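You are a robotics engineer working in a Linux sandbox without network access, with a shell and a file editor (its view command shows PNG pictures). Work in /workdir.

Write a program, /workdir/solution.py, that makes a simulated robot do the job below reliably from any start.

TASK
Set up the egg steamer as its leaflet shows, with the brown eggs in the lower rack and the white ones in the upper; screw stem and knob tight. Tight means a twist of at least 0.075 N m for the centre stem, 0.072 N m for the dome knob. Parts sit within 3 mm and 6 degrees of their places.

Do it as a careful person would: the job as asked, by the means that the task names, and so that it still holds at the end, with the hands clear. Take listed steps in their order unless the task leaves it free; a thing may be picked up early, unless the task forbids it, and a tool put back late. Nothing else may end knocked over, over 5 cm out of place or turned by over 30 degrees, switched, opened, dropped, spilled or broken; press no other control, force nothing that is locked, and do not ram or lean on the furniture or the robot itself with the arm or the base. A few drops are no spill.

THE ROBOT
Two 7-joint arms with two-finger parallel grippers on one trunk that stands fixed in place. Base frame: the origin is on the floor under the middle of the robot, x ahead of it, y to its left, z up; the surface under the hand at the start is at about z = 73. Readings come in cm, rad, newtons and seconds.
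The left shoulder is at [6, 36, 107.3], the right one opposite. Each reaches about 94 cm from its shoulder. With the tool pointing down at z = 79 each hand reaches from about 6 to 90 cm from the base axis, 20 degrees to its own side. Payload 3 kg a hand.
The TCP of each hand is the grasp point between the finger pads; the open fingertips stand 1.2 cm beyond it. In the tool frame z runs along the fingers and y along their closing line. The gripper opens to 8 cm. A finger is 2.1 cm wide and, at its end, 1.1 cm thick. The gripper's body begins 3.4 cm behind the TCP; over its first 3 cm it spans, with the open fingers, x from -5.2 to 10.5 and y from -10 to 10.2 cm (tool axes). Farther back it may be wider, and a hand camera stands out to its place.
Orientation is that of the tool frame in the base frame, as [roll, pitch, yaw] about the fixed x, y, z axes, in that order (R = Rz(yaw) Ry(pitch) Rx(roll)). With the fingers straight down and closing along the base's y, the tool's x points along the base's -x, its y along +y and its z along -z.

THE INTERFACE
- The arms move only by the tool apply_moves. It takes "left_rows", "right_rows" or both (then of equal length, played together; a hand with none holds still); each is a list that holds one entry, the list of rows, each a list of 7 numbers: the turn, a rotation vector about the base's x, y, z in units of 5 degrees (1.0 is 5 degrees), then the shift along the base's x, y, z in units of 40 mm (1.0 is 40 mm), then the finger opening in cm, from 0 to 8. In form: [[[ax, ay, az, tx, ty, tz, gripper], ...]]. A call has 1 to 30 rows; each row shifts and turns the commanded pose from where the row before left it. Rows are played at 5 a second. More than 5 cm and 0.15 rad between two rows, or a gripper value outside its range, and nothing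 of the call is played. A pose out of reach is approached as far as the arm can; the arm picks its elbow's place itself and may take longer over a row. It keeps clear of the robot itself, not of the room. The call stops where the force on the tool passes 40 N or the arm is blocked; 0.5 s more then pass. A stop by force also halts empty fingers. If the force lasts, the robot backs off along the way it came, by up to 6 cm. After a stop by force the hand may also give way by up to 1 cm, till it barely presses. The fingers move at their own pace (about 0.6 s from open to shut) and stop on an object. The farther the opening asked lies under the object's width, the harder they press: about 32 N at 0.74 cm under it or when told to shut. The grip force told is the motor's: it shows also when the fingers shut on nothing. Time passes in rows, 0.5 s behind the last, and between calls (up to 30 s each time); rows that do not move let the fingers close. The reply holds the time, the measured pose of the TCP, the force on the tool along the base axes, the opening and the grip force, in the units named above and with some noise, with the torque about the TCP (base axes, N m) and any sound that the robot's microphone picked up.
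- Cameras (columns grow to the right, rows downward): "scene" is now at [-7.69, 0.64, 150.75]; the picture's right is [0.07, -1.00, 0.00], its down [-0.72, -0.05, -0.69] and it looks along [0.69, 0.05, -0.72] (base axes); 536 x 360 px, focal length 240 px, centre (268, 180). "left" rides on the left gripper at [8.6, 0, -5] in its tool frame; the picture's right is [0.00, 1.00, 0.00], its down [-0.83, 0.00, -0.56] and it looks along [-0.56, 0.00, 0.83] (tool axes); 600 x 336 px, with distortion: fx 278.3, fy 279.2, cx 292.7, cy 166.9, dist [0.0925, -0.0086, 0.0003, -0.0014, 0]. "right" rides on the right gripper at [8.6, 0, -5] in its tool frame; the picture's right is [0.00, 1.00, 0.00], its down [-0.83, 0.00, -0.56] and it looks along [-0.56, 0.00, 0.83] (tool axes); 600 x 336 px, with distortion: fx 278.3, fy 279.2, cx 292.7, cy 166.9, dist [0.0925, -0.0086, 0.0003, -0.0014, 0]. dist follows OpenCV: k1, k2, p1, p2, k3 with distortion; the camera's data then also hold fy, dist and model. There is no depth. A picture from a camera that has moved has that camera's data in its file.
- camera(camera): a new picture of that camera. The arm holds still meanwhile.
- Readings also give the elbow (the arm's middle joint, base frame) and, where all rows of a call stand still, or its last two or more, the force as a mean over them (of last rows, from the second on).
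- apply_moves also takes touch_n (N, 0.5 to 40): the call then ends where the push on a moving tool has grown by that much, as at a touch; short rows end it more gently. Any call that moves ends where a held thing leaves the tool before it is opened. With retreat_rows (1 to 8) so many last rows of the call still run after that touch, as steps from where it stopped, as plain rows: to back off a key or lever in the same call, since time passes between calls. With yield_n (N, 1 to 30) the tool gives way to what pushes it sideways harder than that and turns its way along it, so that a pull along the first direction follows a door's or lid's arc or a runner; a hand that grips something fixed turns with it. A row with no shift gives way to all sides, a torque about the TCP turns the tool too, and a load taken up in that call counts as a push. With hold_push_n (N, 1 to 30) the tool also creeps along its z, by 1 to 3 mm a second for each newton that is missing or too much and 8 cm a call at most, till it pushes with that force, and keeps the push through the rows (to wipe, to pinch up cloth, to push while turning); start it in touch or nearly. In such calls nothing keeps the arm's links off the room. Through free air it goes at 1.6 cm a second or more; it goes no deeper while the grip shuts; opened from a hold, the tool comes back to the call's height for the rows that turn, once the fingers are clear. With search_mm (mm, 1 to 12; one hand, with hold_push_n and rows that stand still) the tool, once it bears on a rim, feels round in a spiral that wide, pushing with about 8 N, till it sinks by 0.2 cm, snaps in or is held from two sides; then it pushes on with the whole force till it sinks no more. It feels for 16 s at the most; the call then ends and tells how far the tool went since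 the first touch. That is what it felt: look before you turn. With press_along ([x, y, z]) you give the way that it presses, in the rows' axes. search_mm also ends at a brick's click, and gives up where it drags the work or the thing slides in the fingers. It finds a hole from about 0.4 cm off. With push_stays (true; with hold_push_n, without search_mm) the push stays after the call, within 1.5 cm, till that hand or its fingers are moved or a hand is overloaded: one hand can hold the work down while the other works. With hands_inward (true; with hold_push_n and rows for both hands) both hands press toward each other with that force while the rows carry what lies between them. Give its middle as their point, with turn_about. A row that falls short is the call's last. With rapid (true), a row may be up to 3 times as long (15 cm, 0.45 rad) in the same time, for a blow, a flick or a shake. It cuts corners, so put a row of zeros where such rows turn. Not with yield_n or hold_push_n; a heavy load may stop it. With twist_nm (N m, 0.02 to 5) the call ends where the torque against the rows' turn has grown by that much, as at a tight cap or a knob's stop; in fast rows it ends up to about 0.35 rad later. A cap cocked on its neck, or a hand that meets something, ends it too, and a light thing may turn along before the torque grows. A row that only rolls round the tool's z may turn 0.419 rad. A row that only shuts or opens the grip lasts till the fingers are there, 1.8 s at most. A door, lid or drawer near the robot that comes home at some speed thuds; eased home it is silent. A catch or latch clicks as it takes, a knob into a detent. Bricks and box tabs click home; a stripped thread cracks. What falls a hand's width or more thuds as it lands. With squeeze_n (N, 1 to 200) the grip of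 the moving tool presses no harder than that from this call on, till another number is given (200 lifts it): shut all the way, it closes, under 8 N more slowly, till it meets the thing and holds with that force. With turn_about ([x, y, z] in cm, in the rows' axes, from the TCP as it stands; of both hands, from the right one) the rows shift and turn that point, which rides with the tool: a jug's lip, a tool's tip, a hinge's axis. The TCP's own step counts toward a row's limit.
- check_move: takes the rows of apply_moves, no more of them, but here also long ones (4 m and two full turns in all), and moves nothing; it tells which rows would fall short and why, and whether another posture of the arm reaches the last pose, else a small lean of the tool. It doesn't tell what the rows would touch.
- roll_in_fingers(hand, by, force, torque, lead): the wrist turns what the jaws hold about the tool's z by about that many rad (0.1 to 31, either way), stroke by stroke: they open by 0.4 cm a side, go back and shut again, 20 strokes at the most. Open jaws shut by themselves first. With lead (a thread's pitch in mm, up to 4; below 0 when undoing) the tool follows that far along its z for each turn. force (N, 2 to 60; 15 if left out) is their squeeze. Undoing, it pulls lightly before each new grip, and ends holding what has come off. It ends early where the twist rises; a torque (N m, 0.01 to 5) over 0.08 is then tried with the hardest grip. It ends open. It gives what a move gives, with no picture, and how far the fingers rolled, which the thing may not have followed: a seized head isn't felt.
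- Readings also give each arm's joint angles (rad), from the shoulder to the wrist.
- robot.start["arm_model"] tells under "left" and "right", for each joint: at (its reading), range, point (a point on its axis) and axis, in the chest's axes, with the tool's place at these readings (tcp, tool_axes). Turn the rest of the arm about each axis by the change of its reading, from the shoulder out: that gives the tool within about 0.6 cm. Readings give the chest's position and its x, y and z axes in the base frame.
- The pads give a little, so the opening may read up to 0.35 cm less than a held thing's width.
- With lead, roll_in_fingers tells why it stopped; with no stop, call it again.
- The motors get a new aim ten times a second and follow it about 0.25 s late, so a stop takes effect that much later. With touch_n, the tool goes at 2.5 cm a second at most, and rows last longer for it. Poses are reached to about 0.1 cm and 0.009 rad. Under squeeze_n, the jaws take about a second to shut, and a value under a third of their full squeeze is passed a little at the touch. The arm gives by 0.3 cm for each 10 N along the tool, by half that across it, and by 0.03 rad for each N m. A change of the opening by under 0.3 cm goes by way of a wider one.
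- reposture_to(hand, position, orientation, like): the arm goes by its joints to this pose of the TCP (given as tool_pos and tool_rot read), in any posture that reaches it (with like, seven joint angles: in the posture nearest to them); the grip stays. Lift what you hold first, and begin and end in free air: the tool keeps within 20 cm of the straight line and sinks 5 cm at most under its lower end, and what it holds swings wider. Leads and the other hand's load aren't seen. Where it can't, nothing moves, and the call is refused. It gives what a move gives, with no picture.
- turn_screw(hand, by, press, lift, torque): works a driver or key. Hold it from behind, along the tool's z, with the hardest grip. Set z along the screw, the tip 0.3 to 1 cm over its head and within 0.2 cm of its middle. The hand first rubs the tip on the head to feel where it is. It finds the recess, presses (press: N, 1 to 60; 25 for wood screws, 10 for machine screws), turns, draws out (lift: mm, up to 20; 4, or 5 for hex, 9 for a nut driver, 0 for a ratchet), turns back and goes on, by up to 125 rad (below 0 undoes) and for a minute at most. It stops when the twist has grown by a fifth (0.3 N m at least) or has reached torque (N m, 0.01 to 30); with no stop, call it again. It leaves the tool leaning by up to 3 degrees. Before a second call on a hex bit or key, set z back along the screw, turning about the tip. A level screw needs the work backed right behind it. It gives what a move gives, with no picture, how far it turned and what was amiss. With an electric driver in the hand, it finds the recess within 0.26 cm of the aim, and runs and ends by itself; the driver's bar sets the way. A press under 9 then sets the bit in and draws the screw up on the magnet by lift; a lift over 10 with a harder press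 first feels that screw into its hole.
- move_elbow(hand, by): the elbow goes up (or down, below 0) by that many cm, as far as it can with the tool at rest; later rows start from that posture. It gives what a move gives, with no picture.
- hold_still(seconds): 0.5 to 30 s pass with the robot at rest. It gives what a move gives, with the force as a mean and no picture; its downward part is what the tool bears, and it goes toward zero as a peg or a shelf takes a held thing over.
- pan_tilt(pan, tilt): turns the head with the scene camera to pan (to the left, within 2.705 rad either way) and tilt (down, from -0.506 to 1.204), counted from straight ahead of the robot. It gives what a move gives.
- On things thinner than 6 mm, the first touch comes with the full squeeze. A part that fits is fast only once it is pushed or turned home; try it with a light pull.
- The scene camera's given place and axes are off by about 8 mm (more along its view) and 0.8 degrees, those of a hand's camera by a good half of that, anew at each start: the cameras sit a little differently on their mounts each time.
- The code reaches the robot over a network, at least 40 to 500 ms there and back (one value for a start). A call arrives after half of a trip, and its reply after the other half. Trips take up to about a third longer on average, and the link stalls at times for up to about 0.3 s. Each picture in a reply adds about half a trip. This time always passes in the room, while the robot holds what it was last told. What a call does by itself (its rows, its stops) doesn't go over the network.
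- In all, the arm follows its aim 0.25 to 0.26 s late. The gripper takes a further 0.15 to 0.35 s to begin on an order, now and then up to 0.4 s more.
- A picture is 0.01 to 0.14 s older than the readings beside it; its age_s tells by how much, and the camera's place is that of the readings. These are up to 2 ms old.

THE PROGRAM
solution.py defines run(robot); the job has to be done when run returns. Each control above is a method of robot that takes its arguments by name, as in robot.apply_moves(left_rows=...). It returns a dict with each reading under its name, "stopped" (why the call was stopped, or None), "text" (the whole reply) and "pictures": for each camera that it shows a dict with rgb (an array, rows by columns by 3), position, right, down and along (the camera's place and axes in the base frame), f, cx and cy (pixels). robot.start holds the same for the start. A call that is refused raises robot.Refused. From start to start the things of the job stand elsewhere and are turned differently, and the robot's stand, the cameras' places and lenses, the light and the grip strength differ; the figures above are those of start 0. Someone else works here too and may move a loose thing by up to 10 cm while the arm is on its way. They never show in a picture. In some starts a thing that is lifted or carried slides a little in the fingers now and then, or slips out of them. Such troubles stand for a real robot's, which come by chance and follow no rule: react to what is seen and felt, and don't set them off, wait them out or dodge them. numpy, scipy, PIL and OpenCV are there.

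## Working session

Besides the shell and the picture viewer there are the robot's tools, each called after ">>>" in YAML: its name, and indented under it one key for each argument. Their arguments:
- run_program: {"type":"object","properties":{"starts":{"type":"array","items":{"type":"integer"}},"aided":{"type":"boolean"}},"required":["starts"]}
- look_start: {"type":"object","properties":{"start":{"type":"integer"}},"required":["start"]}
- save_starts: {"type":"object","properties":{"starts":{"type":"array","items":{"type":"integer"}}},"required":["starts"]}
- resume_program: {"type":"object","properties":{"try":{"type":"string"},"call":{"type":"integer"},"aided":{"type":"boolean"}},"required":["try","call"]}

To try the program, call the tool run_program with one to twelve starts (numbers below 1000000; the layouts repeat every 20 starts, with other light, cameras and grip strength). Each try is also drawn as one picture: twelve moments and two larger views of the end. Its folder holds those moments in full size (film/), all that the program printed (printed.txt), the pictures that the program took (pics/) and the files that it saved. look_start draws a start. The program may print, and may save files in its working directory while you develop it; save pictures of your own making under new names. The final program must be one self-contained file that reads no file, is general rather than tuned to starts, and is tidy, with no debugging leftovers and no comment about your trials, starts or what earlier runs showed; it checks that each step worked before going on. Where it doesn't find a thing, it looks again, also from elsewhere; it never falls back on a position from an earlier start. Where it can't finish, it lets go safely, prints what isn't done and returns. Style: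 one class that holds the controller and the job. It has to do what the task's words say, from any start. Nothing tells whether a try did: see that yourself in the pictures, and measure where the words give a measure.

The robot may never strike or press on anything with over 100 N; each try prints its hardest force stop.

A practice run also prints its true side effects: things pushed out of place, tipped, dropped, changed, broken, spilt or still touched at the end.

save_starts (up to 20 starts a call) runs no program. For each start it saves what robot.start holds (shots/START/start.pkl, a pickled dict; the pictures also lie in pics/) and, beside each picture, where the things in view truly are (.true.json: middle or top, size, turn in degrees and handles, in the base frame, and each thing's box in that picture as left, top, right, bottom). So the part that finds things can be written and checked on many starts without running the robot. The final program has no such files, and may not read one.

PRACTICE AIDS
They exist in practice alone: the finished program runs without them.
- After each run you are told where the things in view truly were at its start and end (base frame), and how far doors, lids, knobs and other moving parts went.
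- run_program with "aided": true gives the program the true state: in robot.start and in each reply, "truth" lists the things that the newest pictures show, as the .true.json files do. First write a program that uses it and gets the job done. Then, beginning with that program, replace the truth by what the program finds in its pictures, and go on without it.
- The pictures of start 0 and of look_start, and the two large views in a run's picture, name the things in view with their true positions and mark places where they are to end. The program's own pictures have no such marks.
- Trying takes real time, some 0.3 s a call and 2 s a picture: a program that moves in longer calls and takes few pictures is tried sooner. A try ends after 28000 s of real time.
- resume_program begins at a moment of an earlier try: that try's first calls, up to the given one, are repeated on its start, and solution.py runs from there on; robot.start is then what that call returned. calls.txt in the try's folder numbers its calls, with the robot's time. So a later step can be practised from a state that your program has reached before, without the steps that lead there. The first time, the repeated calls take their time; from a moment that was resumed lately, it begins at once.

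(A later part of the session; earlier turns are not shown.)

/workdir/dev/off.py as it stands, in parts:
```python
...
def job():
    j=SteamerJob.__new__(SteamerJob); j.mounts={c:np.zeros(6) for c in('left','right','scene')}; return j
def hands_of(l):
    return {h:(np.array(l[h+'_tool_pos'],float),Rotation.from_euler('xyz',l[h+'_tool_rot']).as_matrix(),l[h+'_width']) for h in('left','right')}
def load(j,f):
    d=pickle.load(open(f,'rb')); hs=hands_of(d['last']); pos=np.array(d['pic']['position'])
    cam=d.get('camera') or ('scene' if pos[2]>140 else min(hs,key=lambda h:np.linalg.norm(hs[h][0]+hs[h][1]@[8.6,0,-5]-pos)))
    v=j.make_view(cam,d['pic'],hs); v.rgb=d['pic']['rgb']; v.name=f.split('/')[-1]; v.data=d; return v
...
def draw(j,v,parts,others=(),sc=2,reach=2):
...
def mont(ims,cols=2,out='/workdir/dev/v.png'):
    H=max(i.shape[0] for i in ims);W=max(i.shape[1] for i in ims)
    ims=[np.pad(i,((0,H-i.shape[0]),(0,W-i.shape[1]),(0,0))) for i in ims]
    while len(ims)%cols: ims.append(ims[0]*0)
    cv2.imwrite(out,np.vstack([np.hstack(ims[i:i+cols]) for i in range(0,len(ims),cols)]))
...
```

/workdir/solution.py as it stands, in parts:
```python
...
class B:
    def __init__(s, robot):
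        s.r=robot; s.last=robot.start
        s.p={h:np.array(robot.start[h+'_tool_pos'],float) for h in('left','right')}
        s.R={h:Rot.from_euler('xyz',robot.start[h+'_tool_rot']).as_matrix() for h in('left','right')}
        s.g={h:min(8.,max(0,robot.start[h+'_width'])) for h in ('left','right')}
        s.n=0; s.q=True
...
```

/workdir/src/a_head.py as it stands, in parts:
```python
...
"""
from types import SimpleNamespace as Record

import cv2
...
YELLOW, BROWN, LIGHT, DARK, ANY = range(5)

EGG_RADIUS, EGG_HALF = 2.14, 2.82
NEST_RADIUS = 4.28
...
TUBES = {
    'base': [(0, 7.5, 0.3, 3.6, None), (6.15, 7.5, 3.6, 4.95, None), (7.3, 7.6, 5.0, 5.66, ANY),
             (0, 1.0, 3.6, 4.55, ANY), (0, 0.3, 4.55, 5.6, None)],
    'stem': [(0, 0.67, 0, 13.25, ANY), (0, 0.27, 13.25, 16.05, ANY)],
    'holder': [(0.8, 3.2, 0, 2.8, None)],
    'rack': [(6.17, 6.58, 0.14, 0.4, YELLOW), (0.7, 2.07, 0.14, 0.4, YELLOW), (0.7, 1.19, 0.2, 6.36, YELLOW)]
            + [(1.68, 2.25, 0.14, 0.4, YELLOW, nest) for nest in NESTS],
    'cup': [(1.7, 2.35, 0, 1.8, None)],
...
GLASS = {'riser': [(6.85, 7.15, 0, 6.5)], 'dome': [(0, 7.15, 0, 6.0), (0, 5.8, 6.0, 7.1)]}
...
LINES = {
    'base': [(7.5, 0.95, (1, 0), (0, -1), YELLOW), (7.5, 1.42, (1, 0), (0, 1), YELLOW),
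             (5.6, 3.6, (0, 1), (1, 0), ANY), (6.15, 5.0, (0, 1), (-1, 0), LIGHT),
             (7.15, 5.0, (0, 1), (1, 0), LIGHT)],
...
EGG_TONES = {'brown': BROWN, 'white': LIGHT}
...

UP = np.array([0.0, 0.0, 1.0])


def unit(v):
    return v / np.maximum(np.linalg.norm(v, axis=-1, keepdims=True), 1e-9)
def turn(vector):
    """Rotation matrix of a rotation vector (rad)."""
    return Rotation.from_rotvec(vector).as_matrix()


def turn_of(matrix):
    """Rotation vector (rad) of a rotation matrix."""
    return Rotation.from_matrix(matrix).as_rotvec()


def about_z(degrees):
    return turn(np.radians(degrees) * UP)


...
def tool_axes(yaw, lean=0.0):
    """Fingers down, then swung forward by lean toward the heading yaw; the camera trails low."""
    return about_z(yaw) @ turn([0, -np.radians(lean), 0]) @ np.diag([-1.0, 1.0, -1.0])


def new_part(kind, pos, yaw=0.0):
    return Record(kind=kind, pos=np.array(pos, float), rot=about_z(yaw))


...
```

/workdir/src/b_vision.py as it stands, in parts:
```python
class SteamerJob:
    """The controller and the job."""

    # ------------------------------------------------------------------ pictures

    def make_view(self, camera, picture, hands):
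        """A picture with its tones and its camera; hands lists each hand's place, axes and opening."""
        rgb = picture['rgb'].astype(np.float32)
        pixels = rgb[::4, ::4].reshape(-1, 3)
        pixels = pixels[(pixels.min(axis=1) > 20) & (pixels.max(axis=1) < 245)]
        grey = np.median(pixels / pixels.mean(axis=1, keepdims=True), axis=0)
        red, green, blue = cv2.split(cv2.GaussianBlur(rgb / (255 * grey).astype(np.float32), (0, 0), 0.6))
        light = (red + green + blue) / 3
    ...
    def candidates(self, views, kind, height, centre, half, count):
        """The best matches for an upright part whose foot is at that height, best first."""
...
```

```bash
cd /workdir && python - <<'EOF'
s=open('src/a_head.py').read()
s=s.replace("(7.3, 7.6, 5.0, 5.66, ANY)","(7.25, 7.6, 5.0, 5.65, ANY)")
s=s.replace("(7.5, 0.95, (1, 0), (0, -1), YELLOW), (7.5, 1.42,","(7.5, 1.05, (1, 0), (0, -1), YELLOW), (7.5, 1.5,")
s=s.replace("(6.15, 5.0, (0, 1), (-1, 0), LIGHT)","(6.17, 4.98, (0, 1), (-1, 0), LIGHT)")
s=s.replace("(6.17, 6.58, 0.14, 0.4, YELLOW), (0.7, 2.07, 0.14, 0.4, YELLOW), (0.7, 1.19, 0.2, 6.36, YELLOW)","(6.17, 6.58, 0.16, 0.42, YELLOW), (0.7, 2.07, 0.2, 0.42, YELLOW), (0.7, 1.19, 0.25, 6.36, YELLOW)")
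s=s.replace("(1.68, 2.25, 0.14, 0.4, YELLOW, nest)","(1.66, 2.25, 0.14, 0.42, YELLOW, nest)")
s=s.replace("EGG_RADIUS, EGG_HALF = 2.14, 2.82","EGG_RADIUS, EGG_HALF = 2.13, 2.8")
open('src/a_head.py','w').write(s)
EOF
cd dev && cat > t3.py <<'EOF'
from off import *
ims=[]
for s in map(int,sys.argv[1:]):
    st=pickle.load(open(f'../shots/{s}/start.pkl','rb')); j=job(); hs=hands_of(st)
    for cam,kinds,c in(('left',dict(base=1,riser=1,dome=1,knob=1,stem=1),(64,22)),('right',dict(base=1,rack=2,brown=4,white=4),(64,-18))):
        v=j.make_view(cam,st['pictures'][cam],hs); v.rgb=st['pictures'][cam]['rgb']; v.name=f'{s}{cam}'
        found=[]
        for k,n in kinds.items():
            t=time.time()
            C=j.candidates([v],k,74.5 if k in('brown','white','stem') else 74.2,c,(22,28),n+2)
            print(s,cam,k,'%.1fs'%(time.time()-t),[(tuple(p.pos[:2].round(1).tolist()),round(float(p.match),2)) for p in C])
            found+=C[:n]
        ims.append(draw(j,v,found,sc=1))
mont(ims,cols=2)
EOF
python t3.py 0 3 7
```

```text
0 left base 1.1s [((68.8, 4.3), 0.75), ((73.6, 37.0), 0.35), ((69.1, 7.3), 0.25)]
0 left riser 0.8s [((72.4, 36.1), 0.86), ((84.4, 44.2), 0.16), ((85.9, 41.5), 0.13)]
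0 left dome 0.4s [((55.0, 36.1), 0.53), ((69.7, 41.5), 0.19), ((82.3, 47.2), 0.19)]
0 left knob 0.3s [((58.6, 19.6), 0.52), ((56.2, 38.2), 0.49), ((70.9, 1.9), 0.48)]
0 left stem 0.7s [((71.2, 19.0), 0.47), ((88.9, 18.4), 0.36), ((74.2, 18.4), 0.36)]
0 right base 1.3s [((70.0, 4.8), 0.68), ((67.6, 1.8), 0.26), ((70.0, -28.2), 0.25)]
0 right rack 1.2s [((56.8, -28.8), 0.7), ((73.9, -28.5), 0.61), ((62.8, -28.5), 0.23), ((50.5, -28.5), 0.21)]
0 right brown 0.6s [((61.9, -8.7), 0.82), ((69.1, -8.7), 0.76), ((54.7, -8.7), 0.75), ((76.6, -8.7), 0.74), ((52.6, -24.9), 0.62), ((52.6, -30.9), 0.57)]
0 right white 0.5s [((54.7, -15.6), 0.75), ((61.9, -15.6), 0.64), ((69.4, -15.6), 0.61), ((52.6, -24.9), 0.58), ((76.9, -15.6), 0.57), ((61.9, -8.7), 0.51)]
3 left base 0.9s [((69.1, 4.3), 0.75), ((73.3, 36.4), 0.38), ((71.5, 2.5), 0.26)]
3 left riser 0.7s [((72.7, 35.8), 0.87), ((84.7, 44.2), 0.16), ((86.2, 40.9), 0.14)]
3 left dome 0.3s [((55.6, 35.8), 0.33), ((77.2, 37.9), 0.22), ((85.3, 47.5), 0.21)]
3 left knob 0.3s [((58.9, 19.0), 0.44), ((70.9, 1.9), 0.39), ((87.4, 10.3), 0.38)]
3 left stem 0.6s [((70.0, 19.3), 0.49), ((87.7, 27.4), 0.4), ((62.2, 3.1), 0.39)]
3 right base 1.1s [((68.8, 5.1), 0.71), ((67.6, 1.8), 0.27), ((70.6, 7.5), 0.27)]
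3 right rack 1.0s [((55.6, -27.6), 0.76), ((72.4, -27.6), 0.68), ((61.6, -27.6), 0.26), ((49.6, -27.6), 0.24)]
3 right brown 0.5s [((74.5, -8.1), 0.81), ((67.6, -8.1), 0.81), ((60.4, -8.1), 0.79), ((53.5, -8.1), 0.72), ((57.7, -24.3), 0.59), ((57.7, -29.7), 0.55)]
3 right white 0.4s [((53.5, -15.0), 0.76), ((67.6, -15.0), 0.66), ((74.5, -15.0), 0.64), ((60.7, -15.0), 0.6), ((53.5, -8.1), 0.5), ((58.0, -24.3), 0.49)]
7 left base 1.1s [((69.4, 3.4), 0.69), ((74.2, 36.4), 0.32), ((67.6, 5.8), 0.28)]
7 left riser 0.7s [((72.7, 35.8), 0.79), ((86.2, 41.8), 0.15), ((84.7, 44.5), 0.14)]
7 left dome 0.3s [((55.3, 35.5), 0.78), ((74.2, 29.5), 0.17), ((72.7, 41.5), 0.17)]
7 left knob 0.3s [((58.9, 18.7), 0.52), ((56.2, 37.3), 0.48), ((71.2, 1.3), 0.45)]
7 left stem 0.7s [((85.0, 28.3), 0.49), ((70.0, 19.0), 0.48), ((88.3, 28.6), 0.47)]
7 right base 0.9s [((67.6, 4.2), 0.55), ((65.8, 1.2), 0.26), ((69.4, -28.2), 0.26)]
7 right rack 0.9s [((71.5, -28.2), 0.68), ((55.0, -28.2), 0.41), ((65.5, -28.2), 0.24), ((61.0, -28.2), 0.23)]
7 right brown 0.4s [((73.6, -9.0), 0.8), ((66.7, -9.0), 0.74), ((59.5, -9.0), 0.69), ((57.4, -25.5), 0.66), ((57.4, -30.9), 0.61), ((67.0, -25.5), 0.58)]
7 right white 0.4s [((73.6, -15.6), 0.72), ((66.7, -15.6), 0.64), ((57.4, -25.5), 0.63), ((59.5, -15.9), 0.6), ((66.7, -9.0), 0.55), ((57.4, -31.2), 0.54)]
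```

View /workdir/dev/v.png

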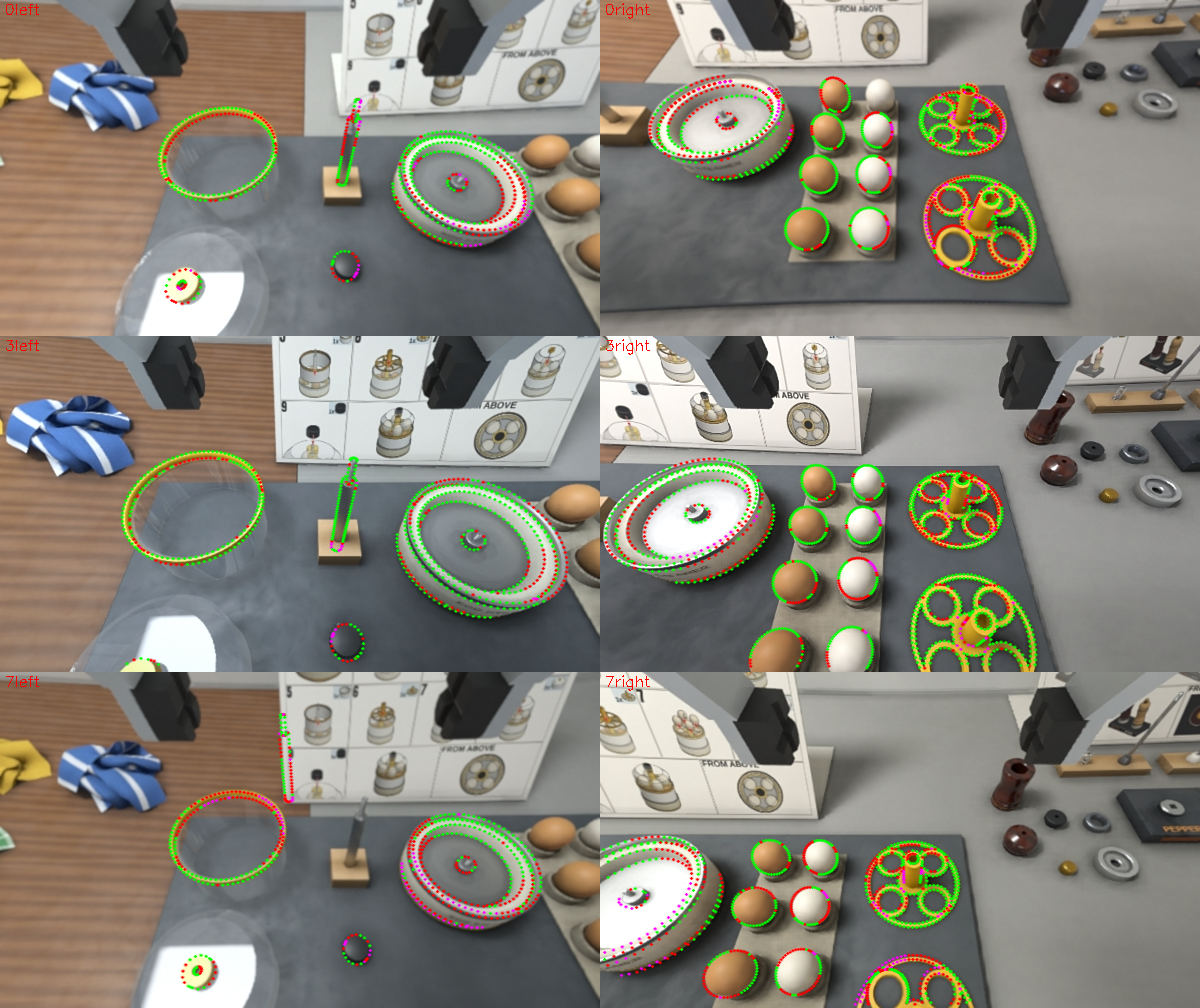

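```bash
cd /workdir
python - <<'EOF'
import pickle
d=pickle.load(open('/workdir/runs/018_start0/dome_own.pkl','rb'))
print({k:(v if k!='truth' else '...') for k,v in d['reply'].items()})
print({k:v for k,v in d['last'].items() if k not in('truth',)})
print({k:v for k,v in d['pic'].items() if k!='rgb'})
s=pickle.load(open('/workdir/shots/3/start.pkl','rb'))
print(s.keys()); print(s['arm_model']['right'])
import numpy as np
for i in range(20):
    s=pickle.load(open(f'/workdir/shots/{i}/start.pkl','rb'))
    print(i,s['left_tool_pos'],s['right_tool_pos'],s['chest position'],s['left_joint angles'][:3],round(s['pictures']['left']['f']),round(s['pictures']['right']['f']))
EOF
```

```text
{'stopped': None, 'text': 'taken', 'taken': '', 'truth': '...'}
{'stopped': None, 'text': "clock: 444.0\nleft_tool_pos: [55.31, 35.87, 105.6]\nleft_tool_rot: [3.142, -0.002, 3.138]\nleft_force: [0.2, 0.8, -1.9]\nleft_moment: [0.01, -0.02, 0.02]\nleft_width: 2.75\nleft_finger_force: 25.1\nleft_joint angles: [-1.166, -0.333, 1.105, 2.264, 0.342, 1.059, -0.262]\nleft_elbow: [10.18, 26.7, 138.24]\nright_tool_pos: [54.85, -36.24, 101.9]\nright_tool_rot: [-3.138, -0.002, 3.14]\nright_force: [0.3, -0.8, 0.8]\nright_moment: [-0.01, 0.0, 0.0]\nright_width: 4.45\nright_finger_force: 0.0\nright_joint angles: [0.344, -0.119, -0.344, 2.342, -0.054, 0.915, 0.037]\nright_elbow: [10.46, -37.31, 139.37]\nleft joints allow a turn about the tool's z of: [3.491, -2.793]\nchest position: [0.01, -0.0, 107.3]\nchest axes: [[1.0, 0.0, -0.0001], [0.0, 1.0, -0.0001], [0.0001, 0.0001, 1.0]]\nhead pan, tilt: [0.073, 0.81]", 'clock': 444.0, 'left_tool_pos': [55.31, 35.87, 105.6], 'left_tool_rot': [3.142, -0.002, 3.138], 'left_force': [0.2, 0.8, -1.9], 'left_moment': [0.01, -0.02, 0.02], 'left_width': 2.75, 'left_finger_force':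 25.1, 'left_joint angles': [-1.166, -0.333, 1.105, 2.264, 0.342, 1.059, -0.262], 'left_elbow': [10.18, 26.7, 138.24], 'right_tool_pos': [54.85, -36.24, 101.9], 'right_tool_rot': [-3.138, -0.002, 3.14], 'right_force': [0.3, -0.8, 0.8], 'right_moment': [-0.01, 0.0, 0.0], 'right_width': 4.45, 'right_finger_force': 0.0, 'right_joint angles': [0.344, -0.119, -0.344, 2.342, -0.054, 0.915, 0.037], 'right_elbow': [10.46, -37.31, 139.37], "left joints allow a turn about the tool's z of": [3.491, -2.793], 'chest position': [0.01, -0.0, 107.3], 'chest axes': [[1.0, 0.0, -0.0001], [0.0, 1.0, -0.0001], [0.0001, 0.0001, 1.0]], 'head pan, tilt': [0.073, 0.81]}
{'position': array([ 46.72,  35.92, 110.75]), 'right': array([ 0.0032,  1.    , -0.0012]), 'down': array([ 0.8278, -0.0019,  0.561 ]), 'along': array([ 0.561 , -0.0028, -0.8278]), 'f': 278.3, 'cx': 292.7, 'cy': 166.9, 'fy': 279.2, 'dist': array([ 0.0925, -0.0086,  0.0003, -0.0014,  0.    ]), 'model': 'radial', 'age_s': 0.109}
dict_keys(['stopped', 'text', 'clock', 'left_tool_pos', 'left_tool_rot', 'left_force', 'left_moment', 'left_width', 'left_finger_force', 'left_joint angles', 'left_elbow', 'right_tool_pos', 'right_tool_rot', 'right_force', 'right_moment', 'right_width', 'right_finger_force', 'right_joint angles', 'right_elbow', 'chest position', 'chest axes', 'head pan, tilt', 'pictures', 'arm_model'])
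{'at': [0.20682, 0.03368, 0.08221, 2.12983, -0.00332, 0.97826, 0.2906], 'range': [[-2.86234, 2.86234], [-1.72788, 1.72788], [-2.86234, 2.86234], [0.10472, 3.03687], [-2.86234, 2.86234], [-0.57596, 3.12414], [-3.64774, 2.07694]], 'point': [[6.0, -36.0, 0.0], [6.0, -36.0, 0.0], [7.04, -35.78, 31.58], [14.95, -33.43, 31.3], [49.88, -23.0, 16.7], [49.88, -23.0, 16.7], [58.31, -20.48, 6.0]], 'axis': [[0.0, 0.0, 1.0], [-0.2054, 0.9787, 0.0], [0.033, 0.0069, 0.9994], [-0.285, 0.9585, 0.0028], [0.7946, 0.2379, -0.5586], [-0.2868, 0.958, -0.0001], [-0.0001, -0.0001, -1.0]], 'slides': [False, False, False, False, False, False, False], 'tcp': [58.31, -20.48, -4.0], 'tool_axes': [[-1.0, -0.0003, 0.0001], [-0.0003, 1.0, -0.0001], [-0.0001, -0.0001, -1.0]]}
0 [57.51, 24.38, 105.69] [51.05, -19.77, 102.13] [-0.0, -0.01, 107.3] [0.091, -0.044, 0.129] 278 278
1 [50.46, 14.69, 105.1] [63.84, -23.38, 100.46] [0.0, 0.01, 107.29] [0.349, -0.14, 0.096] 278 278
2 [60.69, 22.51, 109.07] [59.46, -21.69, 107.19] [-0.01, 0.01, 107.29] [0.162, 0.033, 0.08] 278 278
3 [62.76, 23.15, 102.36] [58.32, -20.45, 103.3] [0.01, 0.02, 107.32] [0.133, 0.148, 0.094] 278 278
4 [64.61, 19.18, 104.69] [51.77, -28.36, 101.38] [-0.01, -0.01, 107.3] [0.192, 0.206, 0.094] 278 278
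5 [46.99, 23.96, 106.6] [60.06, -22.03, 100.88] [0.0, -0.01, 107.3] [0.129, -0.361, 0.148] 278 278
6 [60.41, 24.39, 105.55] [60.94, -23.94, 102.82] [0.01, 0.01, 107.3] [0.131, 0.042, 0.079] 278 278
7 [58.73, 25.0, 107.21] [62.73, -27.46, 105.7] [-0.0, -0.01, 107.29] [0.077, -0.026, 0.127] 278 278
8 [62.37, 20.55, 104.33] [55.38, -27.22, 100.69] [-0.02, -0.01, 107.3] [0.182, 0.134, 0.091] 278 278
9 [50.65, 19.39, 106.95] [50.9, -19.71, 108.82] [-0.0, 0.0, 107.31] [0.229, -0.209, 0.122] 278 278
10 [54.21, 22.32, 100.06] [48.26, -18.65, 101.69] [-0.01, -0.0, 107.31] [0.194, -0.049, 0.082] 278 278
11 [53.38, 18.89, 103.21] [49.76, -18.75, 106.64] [0.01, 0.01, 107.31] [0.257, -0.086, 0.089] 278 278
12 [61.7, 19.5, 105.66] [59.23, -31.98, 105.7] [-0.0, 0.01, 107.29] [0.197, 0.112, 0.094] 278 278
13 [54.76, 25.72, 99.63] [48.1, -21.09, 110.12] [-0.01, -0.0, 107.3] [0.084, -0.052, 0.124] 278 278
14 [51.64, 16.27, 104.43] [54.53, -29.49, 110.59] [0.01, -0.0, 107.29] [0.319, -0.12, 0.087] 278 278
15 [60.38, 22.38, 100.1] [55.59, -32.28, 101.7] [-0.01, -0.01, 107.3] [0.168, 0.115, 0.079] 278 278
16 [60.44, 28.86, 104.03] [63.07, -24.45, 106.77] [-0.01, -0.0, 107.31] [0.099, 0.035, 0.031] 278 278
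17 [54.46, 16.76, 110.33] [56.14, -28.46, 100.65] [-0.0, -0.02, 107.31] [0.281, -0.101, 0.094] 278 278
18 [55.35, 16.32, 108.83] [63.39, -27.22, 105.99] [0.01, -0.0, 107.31] [0.267, -0.061, 0.112] 278 278
19 [58.75, 22.33, 108.36] [62.31, -26.78, 99.92] [-0.01, -0.01, 107.29] [0.154, -0.017, 0.099] 278 278
```

```bash
cd /workdir && python - <<'EOF'
s=open('src/a_head.py').read()
s=s.replace("from types import SimpleNamespace as Record\n","from functools import lru_cache\nfrom types import SimpleNamespace as Record\n")
s=s.replace("UP = np.array([0.0, 0.0, 1.0])\n","""UP = np.array([0.0, 0.0, 1.0])
SIDE = {'left': 1, 'right': -1}
OTHER = {'left': 'right', 'right': 'left'}
""")
s=s.replace('''def new_part(''','''def yaw_of(rot):
    """Heading of a tool or a part, within the span that a wrist can turn through."""
    return (np.degrees(np.arctan2(-rot[0, 1], rot[1, 1])) + 235) % 360 - 235


def tilt_of(rot):
    return np.degrees(np.arccos(np.clip(rot[2, 2], -1, 1)))


def poses_between(start, end, step, swing):
    """Poses (place, axes) up to end, at most step cm and swing rad apart."""
    yaws = yaw_of(start[1]), yaw_of(end[1])
    first, last = about_z(-yaws[0]) @ start[1], about_z(-yaws[1]) @ end[1]
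    tip = turn_of(last @ first.T)
    angle = np.linalg.norm(tip + np.radians(yaws[1] - yaws[0]) * UP)
    count = int(np.ceil(max(np.linalg.norm(end[0] - start[0]) / step, angle / swing, 1)))
    return [(start[0] + t * (end[0] - start[0]), about_z(yaws[0] + t * (yaws[1] - yaws[0])) @ turn(t * tip) @ first)
            for t in np.arange(1, count + 1) / count]


def new_part(''')
s=s.replace("return Record(kind=kind, pos=np.array(pos, float), rot=about_z(yaw))","return Record(kind=kind, pos=np.array(pos, float), rot=about_z(yaw), placed=False)")
s+='''@lru_cache(None)
def surface(kind):
    """Points all over a part, in its own frame."""
    if kind in EGG_TONES:
        circles = [(EGG_RADIUS * np.sin(a), EGG_HALF * (1 - np.cos(a)), 0, 0) for a in np.linspace(0, np.pi, 13)]
    else:
        circles = [(outer, z, *(rest[1] if len(rest) > 1 else (0, 0)))
                   for _, outer, bottom, top, *rest in TUBES[kind] + GLASS.get(kind, [])
                   for z in np.linspace(bottom, top, 2 + int((top - bottom) / min(outer, 0.9)))]
    return np.array([[x + radius * np.cos(a), y + radius * np.sin(a), z] for radius, z, x, y in circles
                     for a in np.linspace(0, 2 * np.pi, 8 + int(8 * radius), endpoint=False)])


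def gap_to_boxes(points, pose, boxes):
    """Least distance from points to boxes that are given in the frame of pose; below 0 inside."""
    local = ((points - pose[0]) @ pose[1])[:, None]
    beyond = np.maximum(boxes[:, 0] - local, local - boxes[:, 1])
    return np.min(np.linalg.norm(beyond.clip(0), axis=-1) + beyond.max(axis=-1).clip(None, 0), initial=99.0)


'''
open('src/a_head.py','w').write(s)
s=open('src/b_vision.py').read()
s=s.replace('''    # ------------------------------------------------------------------ pictures
''','''    def __init__(self, robot):
        self.robot = robot
        self.readings = dict(robot.start)
        self.openings = {hand: float(np.clip(robot.start[f'{hand}_width'], 0, 8)) for hand in SIDE}
        self.postures = {hand: list(robot.start[f'{hand}_joint angles']) for hand in SIDE}
        self.mounts = {hand: np.zeros(6) for hand in SIDE}
        self.parts = []
        self.base = None
        self.grip = None
        self.floor = TABLE_HEIGHT + 1.0

    # ------------------------------------------------------------------ pictures
''')
open('src/b_vision.py','w').write(s)
s=open('src/a_head.py').read()
s=s.replace("EGG_RADIUS, EGG_HALF =","TABLE_HEIGHT = 73.0\nEGG_RADIUS, EGG_HALF =")
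open('src/a_head.py','w').write(s)
EOF
cat > src/c_motion.py <<'EOF'
    # ------------------------------------------------------------------ moving

    def call(self, control, **arguments):
        """Use a control of the robot and keep its readings; a held part goes with the hand."""
        reply = getattr(self.robot, control)(**arguments)
        self.readings.update(reply)
        if self.grip:
            place, axes = self.pose(self.grip.hand)
            self.grip.part.pos, self.grip.part.rot = place + axes @ self.grip.pos, axes @ self.grip.rot
        return reply

    def pose(self, hand):
        return (np.array(self.readings[f'{hand}_tool_pos'], float),
                Rotation.from_euler('xyz', self.readings[f'{hand}_tool_rot']).as_matrix())

    def width(self, hand):
        return self.readings[f'{hand}_width']

    def rows_along(self, hand, poses, step, swing):
        rows, last = [], self.pose(hand)
        for pose in poses:
            for place, axes in poses_between(last, pose, step, swing):
                rows.append([*(np.degrees(turn_of(axes @ last[1].T)) / 5), *((place - last[0]) / 4)])
                last = place, axes
        return rows

    def play(self, rows, still=0, **guards):
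        """Play the rows of one hand or both. True if a guard ended them; any other stop is a setback."""
        count = max(map(len, rows.values())) + still
        padded = {hand: [[*map(float, row), self.openings[hand]] for row in own + [[0] * 6] * (count - len(own))]
                  for hand, own in rows.items()}
        for first in range(0, count, 30):
            reply = self.call('apply_moves', **guards,
                              **{f'{hand}_rows': [own[first:first + 30]] for hand, own in padded.items()})
            if reply['stopped'] and 'touch_n' not in guards and 'twist_nm' not in guards:
                raise RuntimeError(reply['stopped'])
            if reply['stopped']:
                return True
        return False

    def move(self, hand, *poses, step=4.0, swing=0.13, still=0, **guards):
        """Go through the poses. True if a guard ended the move before the last one."""
        stopped = self.play({hand: self.rows_along(hand, poses, step, swing)}, still, **guards)
        if not stopped and np.linalg.norm(self.pose(hand)[0] - poses[-1][0]) > 1.0:
            raise RuntimeError(f'the {hand} hand does not reach {np.round(poses[-1][0])}')
        return stopped

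    def shift(self, hand, vector, **options):
        place, axes = self.pose(hand)
        return self.move(hand, (place + vector, axes), **options)

    def trim(self, hand, pose, tolerance=0.06):
        """Take out what a move has left of its error."""
        for _ in range(3):
            place, axes = self.pose(hand)
            if np.linalg.norm(pose[0] - place) + 10 * np.linalg.norm(turn_of(pose[1] @ axes.T)) < tolerance + 0.04:
                return
            self.move(hand, pose, step=0.5, swing=0.03, still=1)

    def set_fingers(self, hand, opening, **guards):
        self.openings[hand] = float(opening)
        self.play({hand: []}, still=1, **guards)

    def look(self, hand):
        picture = self.call('camera', camera=hand)['pictures'][hand]
        return self.make_view(hand, picture, {each: (*self.pose(each), self.width(each)) for each in SIDE})

    def viewpoint(self, hand, target, distance, yaw, lean):
        """The tool pose from which the hand's camera looks at target."""
        picture, axes = self.robot.start['pictures'][hand], tool_axes(yaw, lean)
        carry = axes @ Rotation.from_euler('xyz', self.robot.start[f'{hand}_tool_rot']).as_matrix().T
        mount = np.subtract(picture['position'], self.robot.start[f'{hand}_tool_pos'])
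        return target - carry @ (mount + distance * np.array(picture['along'])), axes

EOF
cat > dev/tail_dev.py <<'EOF'


import pickle, time
class Dev(SteamerJob):
    n=0; ncall=0; verbose=False
    def call(self, control, **a):
        r=super().call(control, **a); self.ncall+=1
        if control=='camera':
            self.n+=1; self.truth=r.get('truth')
            keep={k:v for k,v in self.readings.items() if k not in('pictures','truth','arm_model')}
            if self.save: pickle.dump(dict(pic=r['pictures'][a['camera']],camera=a['camera'],truth=r.get('truth'),last=keep,mounts=self.mounts,parts=[dict(vars(p)) for p in self.parts]),open(f'v{self.n:03d}.pkl','wb'))
        return r
    save=True
EOF
cat > dev/mk.sh <<'EOF'
#!/bin/bash
# mk.sh EXP : dev build ; mk.sh final : final build
cd /workdir
if [ "$1" = final ]; then cat src/[a-z]_*.py > solution.py; else cat src/[a-y]_*.py dev/tail_dev.py $1 > solution.py; fi
python -c "import ast;ast.parse(open('/workdir/solution.py').read())" && wc -l solution.py
EOF
cat > dev/s1.py <<'EOF'
def run(robot):
    j=Dev(robot)
    for yaw,lean,d in [(0,-10,38),(-25,-10,34),(-55,-15,32),(-20,-34,33),(55,-15,32),(25,5,34),(0,18,36)]:
        P={h:j.viewpoint(h,np.array([64,20*s,75.]),d,yaw,lean) for h,s in SIDE.items()}
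        j.play({h:j.rows_along(h,[P[h]],4,.13) for h in SIDE},still=2)
        print(j.readings['clock'],[(np.round(P[h][0]).tolist(),round(float(np.linalg.norm(j.pose(h)[0]-P[h][0])),2)) for h in SIDE],'reach' in j.readings['text'])
        for h in SIDE: j.look(h)
EOF
dev/mk.sh dev/s1.py
```

```text
555 solution.py
```

>>> run_program:
  starts: [1,2,4,7,9,15]
  aided: true

```text
start 1: the program ran to its end; ended at 25 s after 21 calls; force stops 0; side effects: none; picture: runs/019_start1/film.png
truly, at the start (base frame, cm): steamer base middle [69.0, 4.5, 77.0], turned -90.0 degrees; egg rack middle [72.4, -28.3, 77.4], turned -90.0 degrees; brown egg middle [53.5, -8.9, 77.4], turned -90.0 degrees; brown egg middle [60.5, -8.9, 77.4], turned -90.0 degrees; brown egg middle [67.5, -8.9, 77.4], turned -90.0 degrees; brown egg middle [74.5, -8.9, 77.4], turned -90.0 degrees; egg rack middle [55.6, -28.3, 77.4], turned -90.0 degrees; white egg middle [53.5, -15.7, 77.4], turned -90.0 degrees; white egg middle [60.5, -15.7, 77.4], turned -90.0 degrees; white egg middle [67.5, -15.7, 77.4], turned -90.0 degrees; white egg middle [74.5, -15.7, 77.4], turned -90.0 degrees; riser ring middle [72.6, 36.0, 77.7], turned -90.0 degrees; steamer dome middle [55.4, 36.0, 78.3], turned -90.0 degrees; centre stem middle [70.0, 19.5, 82.5], turned -90.0 degrees; dome knob middle [59.0, 19.5, 75.2], turned -90.0 degrees; pulp egg holder middle [64.0, -12.3, 75.1], turned -90.0 degrees
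truly, at the end (base frame, cm): steamer base middle [69.0, 4.5, 77.0], turned -90.0 degrees; egg rack middle [72.4, -28.3, 77.4], turned -90.0 degrees; brown egg middle [53.5, -8.9, 77.4], turned -90.0 degrees; brown egg middle [60.5, -8.9, 77.4], turned -90.0 degrees; brown egg middle [67.5, -8.9, 77.4], turned -90.0 degrees; brown egg middle [74.5, -8.9, 77.4], turned -90.0 degrees; egg rack middle [55.6, -28.3, 77.4], turned -90.0 degrees; white egg middle [53.5, -15.7, 77.4], turned -90.0 degrees; white egg middle [60.5, -15.7, 77.4], turned -90.0 degrees; white egg middle [67.5, -15.7, 77.4], turned -90.0 degrees; white egg middle [74.5, -15.7, 77.4], turned -90.0 degrees; riser ring middle [72.6, 36.0, 77.7], turned -90.0 degrees; steamer dome middle [55.4, 36.0, 78.3], turned -90.0 degrees; centre stem middle [70.0, 19.5, 82.5], turned -90.0 degrees; dome knob middle [59.0, 19.5, 75.2], turned -90.0 degrees; pulp egg holder middle [64.0, -12.3, 75.1], turned -90.0 degrees
1.8 [([56.0, 20.0, 103.0], 0.25), ([56.0, -20.0, 103.0], 0.26)] False
5.0 [([58.0, 23.0, 99.0], 0.07), ([58.0, -17.0, 100.0], 0.16)] False
8.5 [([62.0, 23.0, 98.0], 0.23), ([62.0, -17.0, 98.0], 0.15)] False
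12.1 [([68.0, 19.0, 99.0], 0.08), ([68.0, -21.0, 99.0], 0.18)] False
16.9 [([62.0, 17.0, 98.0], 0.24), ([62.0, -23.0, 98.0], 0.12)] False
20.4 [([53.0, 15.0, 97.0], 0.21), ([53.0, -25.0, 97.0], 0.16)] False
23.6 [([45.0, 20.0, 95.0], 0.16), ([45.0, -20.0, 95.0], 0.14)] False

start 2: the program ran to its end; ended at 17 s after 21 calls; force stops 0; side effects: none; picture: runs/019_start2/film.png
truly, at the start (base frame, cm): steamer base middle [69.0, 4.5, 77.0], turned -90.0 degrees; egg rack middle [72.4, -28.3, 77.4], turned -90.0 degrees; brown egg middle [53.5, -8.9, 77.4], turned -90.0 degrees; brown egg middle [60.5, -8.9, 77.4], turned -90.0 degrees; brown egg middle [67.5, -8.9, 77.4], turned -90.0 degrees; brown egg middle [74.5, -8.9, 77.4], turned -90.0 degrees; egg rack middle [55.6, -28.3, 77.4], turned -90.0 degrees; white egg middle [53.5, -15.7, 77.4], turned -90.0 degrees; white egg middle [60.5, -15.7, 77.4], turned -90.0 degrees; white egg middle [67.5, -15.7, 77.4], turned -90.0 degrees; white egg middle [74.5, -15.7, 77.4], turned -90.0 degrees; riser ring middle [72.6, 36.0, 77.7], turned -90.0 degrees; steamer dome middle [55.4, 36.0, 78.3], turned -90.0 degrees; centre stem middle [70.0, 19.5, 82.5], turned -90.0 degrees; dome knob middle [59.0, 19.5, 75.2], turned -90.0 degrees; pulp egg holder middle [64.0, -12.3, 75.1], turned -90.0 degrees
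truly, at the end (base frame, cm): steamer base middle [69.0, 4.5, 77.0], turned -90.0 degrees; egg rack middle [72.4, -28.3, 77.4], turned -90.0 degrees; brown egg middle [53.5, -8.9, 77.4], turned -90.0 degrees; brown egg middle [60.5, -8.9, 77.4], turned -90.0 degrees; brown egg middle [67.5, -8.9, 77.4], turned -90.0 degrees; brown egg middle [74.5, -8.9, 77.4], turned -90.0 degrees; egg rack middle [55.6, -28.3, 77.4], turned -90.0 degrees; white egg middle [53.5, -15.7, 77.4], turned -90.0 degrees; white egg middle [60.5, -15.7, 77.4], turned -90.0 degrees; white egg middle [67.5, -15.7, 77.4], turned -90.0 degrees; white egg middle [74.5, -15.7, 77.4], turned -90.0 degrees; riser ring middle [72.6, 36.0, 77.7], turned -90.0 degrees; steamer dome middle [55.4, 36.0, 78.3], turned -90.0 degrees; centre stem middle [70.0, 19.5, 82.5], turned -90.0 degrees; dome knob middle [59.0, 19.5, 75.2], turned -90.0 degrees; pulp egg holder middle [64.0, -12.3, 75.1], turned -90.0 degrees
1.4 [([56.0, 20.0, 103.0], 0.12), ([56.0, -20.0, 103.0], 0.11)] False
3.6 [([58.0, 23.0, 99.0], 0.12), ([58.0, -17.0, 100.0], 0.08)] False
6.0 [([62.0, 23.0, 98.0], 0.05), ([62.0, -17.0, 98.0], 0.11)] False
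8.5 [([68.0, 19.0, 99.0], 0.14), ([68.0, -21.0, 99.0], 0.15)] False
12.1 [([62.0, 17.0, 98.0], 0.11), ([62.0, -23.0, 98.0], 0.13)] False
14.5 [([53.0, 15.0, 97.0], 0.19), ([53.0, -25.0, 97.0], 0.16)] False
16.6 [([45.0, 20.0, 95.0], 0.13), ([45.0, -20.0, 95.0], 0.07)] False

start 4: the program ran to its end; ended at 16 s after 21 calls; force stops 0; side effects: none; picture: runs/019_start4/film.png
truly, at the start (base frame, cm): steamer base middle [69.0, 4.5, 77.0], turned -90.0 degrees; egg rack middle [72.4, -28.3, 77.4], turned -90.0 degrees; brown egg middle [53.5, -8.9, 77.4], turned -90.0 degrees; brown egg middle [60.5, -8.9, 77.4], turned -90.0 degrees; brown egg middle [67.5, -8.9, 77.4], turned -90.0 degrees; brown egg middle [74.5, -8.9, 77.4], turned -90.0 degrees; egg rack middle [55.6, -28.3, 77.4], turned -90.0 degrees; white egg middle [53.5, -15.7, 77.4], turned -90.0 degrees; white egg middle [60.5, -15.7, 77.4], turned -90.0 degrees; white egg middle [67.5, -15.7, 77.4], turned -90.0 degrees; white egg middle [74.5, -15.7, 77.4], turned -90.0 degrees; riser ring middle [72.6, 36.0, 77.7], turned -90.0 degrees; steamer dome middle [55.4, 36.0, 78.3], turned -90.0 degrees; centre stem middle [70.0, 19.5, 82.5], turned -90.0 degrees; dome knob middle [59.0, 19.5, 75.2], turned -90.0 degrees; stem holder middle [70.0, 19.5, 75.6], turned -90.0 degrees
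truly, at the end (base frame, cm): steamer base middle [69.0, 4.5, 77.0], turned -90.0 degrees; egg rack middle [72.4, -28.3, 77.4], turned -90.0 degrees; brown egg middle [53.5, -8.9, 77.4], turned -90.0 degrees; brown egg middle [60.5, -8.9, 77.4], turned -90.0 degrees; brown egg middle [67.5, -8.9, 77.4], turned -90.0 degrees; brown egg middle [74.5, -8.9, 77.4], turned -90.0 degrees; egg rack middle [55.6, -28.3, 77.4], turned -90.0 degrees; white egg middle [53.5, -15.7, 77.4], turned -90.0 degrees; white egg middle [60.5, -15.7, 77.4], turned -90.0 degrees; white egg middle [67.5, -15.7, 77.4], turned -90.0 degrees; white egg middle [74.5, -15.7, 77.4], turned -90.0 degrees; riser ring middle [72.6, 36.0, 77.7], turned -90.0 degrees; steamer dome middle [55.4, 36.0, 78.3], turned -90.0 degrees; centre stem middle [70.0, 19.5, 82.5], turned -90.0 degrees; dome knob middle [59.0, 19.5, 75.2], turned -90.0 degrees; pulp egg holder middle [64.0, -12.3, 75.1], turned -90.0 degrees
1.6 [([56.0, 20.0, 103.0], 0.14), ([56.0, -20.0, 103.0], 0.08)] False
3.5 [([58.0, 23.0, 99.0], 0.18), ([58.0, -17.0, 100.0], 0.14)] False
5.7 [([62.0, 23.0, 98.0], 0.14), ([62.0, -17.0, 98.0], 0.08)] False
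8.0 [([68.0, 19.0, 99.0], 0.16), ([68.0, -21.0, 99.0], 0.16)] False
11.4 [([62.0, 17.0, 98.0], 0.17), ([62.0, -23.0, 98.0], 0.09)] False
13.5 [([53.0, 15.0, 97.0], 0.09), ([53.0, -25.0, 97.0], 0.06)] False
15.5 [([45.0, 20.0, 95.0], 0.01), ([45.0, -20.0, 95.0], 0.16)] False

start 7: the program ran to its end; ended at 19 s after 21 calls; force stops 0; side effects: none; picture: runs/019_start7/film.png
truly, at the start (base frame, cm): steamer base middle [69.0, 4.5, 77.0], turned -90.0 degrees; egg rack middle [72.4, -28.3, 77.4], turned -90.0 degrees; brown egg middle [53.5, -8.9, 77.4], turned -90.0 degrees; brown egg middle [60.5, -8.9, 77.4], turned -90.0 degrees; brown egg middle [67.5, -8.9, 77.4], turned -90.0 degrees; brown egg middle [74.5, -8.9, 77.4], turned -90.0 degrees; egg rack middle [55.6, -28.3, 77.4], turned -90.0 degrees; white egg middle [53.5, -15.7, 77.4], turned -90.0 degrees; white egg middle [60.5, -15.7, 77.4], turned -90.0 degrees; white egg middle [67.5, -15.7, 77.4], turned -90.0 degrees; white egg middle [74.5, -15.7, 77.4], turned -90.0 degrees; riser ring middle [72.6, 36.0, 77.7], turned -90.0 degrees; steamer dome middle [55.4, 36.0, 78.3], turned -90.0 degrees; centre stem middle [70.0, 19.5, 82.5], turned -90.0 degrees; dome knob middle [59.0, 19.5, 75.2], turned -90.0 degrees; stem holder middle [70.0, 19.5, 75.6], turned -90.0 degrees
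truly, at the end (base frame, cm): steamer base middle [69.0, 4.5, 77.0], turned -90.0 degrees; egg rack middle [72.4, -28.3, 77.4], turned -90.0 degrees; brown egg middle [53.5, -8.9, 77.4], turned -90.0 degrees; brown egg middle [60.5, -8.9, 77.4], turned -90.0 degrees; brown egg middle [67.5, -8.9, 77.4], turned -90.0 degrees; brown egg middle [74.5, -8.9, 77.4], turned -90.0 degrees; egg rack middle [55.6, -28.3, 77.4], turned -90.0 degrees; white egg middle [53.5, -15.7, 77.4], turned -90.0 degrees; white egg middle [60.5, -15.7, 77.4], turned -90.0 degrees; white egg middle [67.5, -15.7, 77.4], turned -90.0 degrees; white egg middle [74.5, -15.7, 77.4], turned -90.0 degrees; riser ring middle [72.6, 36.0, 77.7], turned -90.0 degrees; steamer dome middle [55.4, 36.0, 78.3], turned -90.0 degrees; centre stem middle [70.0, 19.5, 82.5], turned -90.0 degrees; dome knob middle [59.0, 19.5, 75.2], turned -90.0 degrees; pulp egg holder middle [64.0, -12.3, 75.1], turned -90.0 degrees
1.6 [([56.0, 20.0, 103.0], 0.19), ([56.0, -20.0, 103.0], 0.25)] False
4.1 [([58.0, 23.0, 99.0], 0.19), ([59.0, -17.0, 100.0], 0.22)] False
6.8 [([62.0, 23.0, 98.0], 0.09), ([62.0, -17.0, 98.0], 0.16)] False
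9.7 [([68.0, 19.0, 99.0], 0.16), ([68.0, -22.0, 99.0], 0.15)] False
13.5 [([62.0, 17.0, 98.0], 0.07), ([62.0, -23.0, 98.0], 0.12)] False
16.3 [([53.0, 15.0, 97.0], 0.14), ([53.0, -25.0, 97.0], 0.18)] False
18.8 [([45.0, 20.0, 95.0], 0.12), ([46.0, -20.0, 95.0], 0.16)] False

start 9: the program ran to its end; ended at 16 s after 21 calls; force stops 0; side effects: none; picture: runs/019_start9/film.png
truly, at the start (base frame, cm): steamer base middle [69.0, 4.5, 77.0], turned -90.0 degrees; egg rack middle [72.4, -28.3, 77.4], turned -90.0 degrees; brown egg middle [53.5, -8.9, 77.4], turned -90.0 degrees; brown egg middle [60.5, -8.9, 77.4], turned -90.0 degrees; brown egg middle [67.5, -8.9, 77.4], turned -90.0 degrees; brown egg middle [74.5, -8.9, 77.4], turned -90.0 degrees; egg rack middle [55.6, -28.3, 77.4], turned -90.0 degrees; white egg middle [53.5, -15.7, 77.4], turned -90.0 degrees; white egg middle [60.5, -15.7, 77.4], turned -90.0 degrees; white egg middle [67.5, -15.7, 77.4], turned -90.0 degrees; white egg middle [74.5, -15.7, 77.4], turned -90.0 degrees; riser ring middle [72.6, 36.0, 77.7], turned -90.0 degrees; steamer dome middle [55.4, 36.0, 78.3], turned -90.0 degrees; centre stem middle [70.0, 19.5, 82.5], turned -90.0 degrees; dome knob middle [59.0, 19.5, 75.2], turned -90.0 degrees; stem holder middle [70.0, 19.5, 75.6], turned -90.0 degrees
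truly, at the end (base frame, cm): steamer base middle [69.0, 4.5, 77.0], turned -90.0 degrees; egg rack middle [72.4, -28.3, 77.4], turned -90.0 degrees; brown egg middle [53.5, -8.9, 77.4], turned -90.0 degrees; brown egg middle [60.5, -8.9, 77.4], turned -90.0 degrees; brown egg middle [67.5, -8.9, 77.4], turned -90.0 degrees; brown egg middle [74.5, -8.9, 77.4], turned -90.0 degrees; egg rack middle [55.6, -28.3, 77.4], turned -90.0 degrees; white egg middle [53.5, -15.7, 77.4], turned -90.0 degrees; white egg middle [60.5, -15.7, 77.4], turned -90.0 degrees; white egg middle [67.5, -15.7, 77.4], turned -90.0 degrees; white egg middle [74.5, -15.7, 77.4], turned -90.0 degrees; riser ring middle [72.6, 36.0, 77.7], turned -90.0 degrees; steamer dome middle [55.4, 36.0, 78.3], turned -90.0 degrees; centre stem middle [70.0, 19.5, 82.5], turned -90.0 degrees; dome knob middle [59.0, 19.5, 75.2], turned -90.0 degrees; pulp egg holder middle [64.0, -12.3, 75.1], turned -90.0 degrees
1.4 [([56.0, 20.0, 103.0], 0.13), ([56.0, -20.0, 103.0], 0.18)] False
3.4 [([58.0, 23.0, 99.0], 0.1), ([58.0, -17.0, 100.0], 0.2)] False
5.6 [([62.0, 23.0, 98.0], 0.16), ([62.0, -17.0, 98.0], 0.11)] False
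8.0 [([68.0, 19.0, 99.0], 0.05), ([68.0, -21.0, 99.0], 0.11)] False
11.4 [([62.0, 17.0, 98.0], 0.2), ([62.0, -23.0, 98.0], 0.09)] False
13.7 [([53.0, 15.0, 97.0], 0.12), ([53.0, -25.0, 97.0], 0.15)] False
15.7 [([45.0, 20.0, 95.0], 0.11), ([45.0, -20.0, 95.0], 0.28)] False

start 15: the program ran to its end; ended at 24 s after 21 calls; force stops 0; side effects: none; picture: runs/019_start15/film.png
truly, at the start (base frame, cm): steamer base middle [69.1, 3.4, 77.0], turned -90.0 degrees; egg rack middle [72.6, -29.4, 77.4], turned -90.0 degrees; brown egg middle [53.6, -10.1, 77.4], turned -90.0 degrees; brown egg middle [60.6, -10.1, 77.4], turned -90.0 degrees; brown egg middle [67.6, -10.0, 77.4], turned -90.0 degrees; brown egg middle [74.6, -10.0, 77.4], turned -90.0 degrees; egg rack middle [55.8, -29.5, 77.4], turned -90.0 degrees; white egg middle [53.6, -16.9, 77.4], turned -90.0 degrees; white egg middle [60.6, -16.9, 77.4], turned -90.0 degrees; white egg middle [67.6, -16.8, 77.4], turned -90.0 degrees; white egg middle [74.6, -16.8, 77.4], turned -90.0 degrees; riser ring middle [72.6, 34.9, 77.7], turned -90.0 degrees; steamer dome middle [55.4, 34.8, 78.3], turned -90.0 degrees; centre stem middle [70.1, 18.4, 82.5], turned -90.0 degrees; dome knob middle [59.1, 18.3, 75.2], turned -90.0 degrees; stem holder middle [70.1, 18.4, 75.6], turned -90.0 degrees
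truly, at the end (base frame, cm): steamer base middle [69.1, 3.4, 77.0], turned -90.0 degrees; egg rack middle [72.6, -29.4, 77.4], turned -90.0 degrees; brown egg middle [53.6, -10.1, 77.4], turned -90.0 degrees; brown egg middle [60.6, -10.1, 77.4], turned -90.0 degrees; brown egg middle [67.6, -10.0, 77.4], turned -90.0 degrees; brown egg middle [74.6, -10.0, 77.4], turned -90.0 degrees; egg rack middle [55.8, -29.5, 77.4], turned -90.0 degrees; white egg middle [53.6, -16.9, 77.4], turned -90.0 degrees; white egg middle [60.6, -16.9, 77.4], turned -90.0 degrees; white egg middle [67.6, -16.8, 77.4], turned -90.0 degrees; white egg middle [74.6, -16.8, 77.4], turned -90.0 degrees; riser ring middle [72.6, 34.9, 77.7], turned -90.0 degrees; steamer dome middle [55.4, 34.8, 78.3], turned -90.0 degrees; centre stem middle [70.1, 18.4, 82.5], turned -90.0 degrees; dome knob middle [59.1, 18.3, 75.2], turned -90.0 degrees; pulp egg holder middle [64.1, -13.5, 75.1], turned -90.0 degrees
1.9 [([56.0, 20.0, 103.0], 0.09), ([56.0, -20.0, 103.0], 0.24)] False
5.1 [([58.0, 23.0, 99.0], 0.09), ([58.0, -17.0, 100.0], 0.26)] False
8.4 [([62.0, 23.0, 98.0], 0.1), ([62.0, -17.0, 98.0], 0.15)] False
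11.9 [([68.0, 19.0, 99.0], 0.09), ([68.0, -21.0, 99.0], 0.18)] False
16.5 [([62.0, 17.0, 98.0], 0.16), ([62.0, -23.0, 98.0], 0.21)] False
19.8 [([53.0, 15.0, 97.0], 0.09), ([53.0, -25.0, 97.0], 0.09)] False
23.0 [([45.0, 20.0, 95.0], 0.16), ([45.0, -20.0, 95.0], 0.15)] False
```

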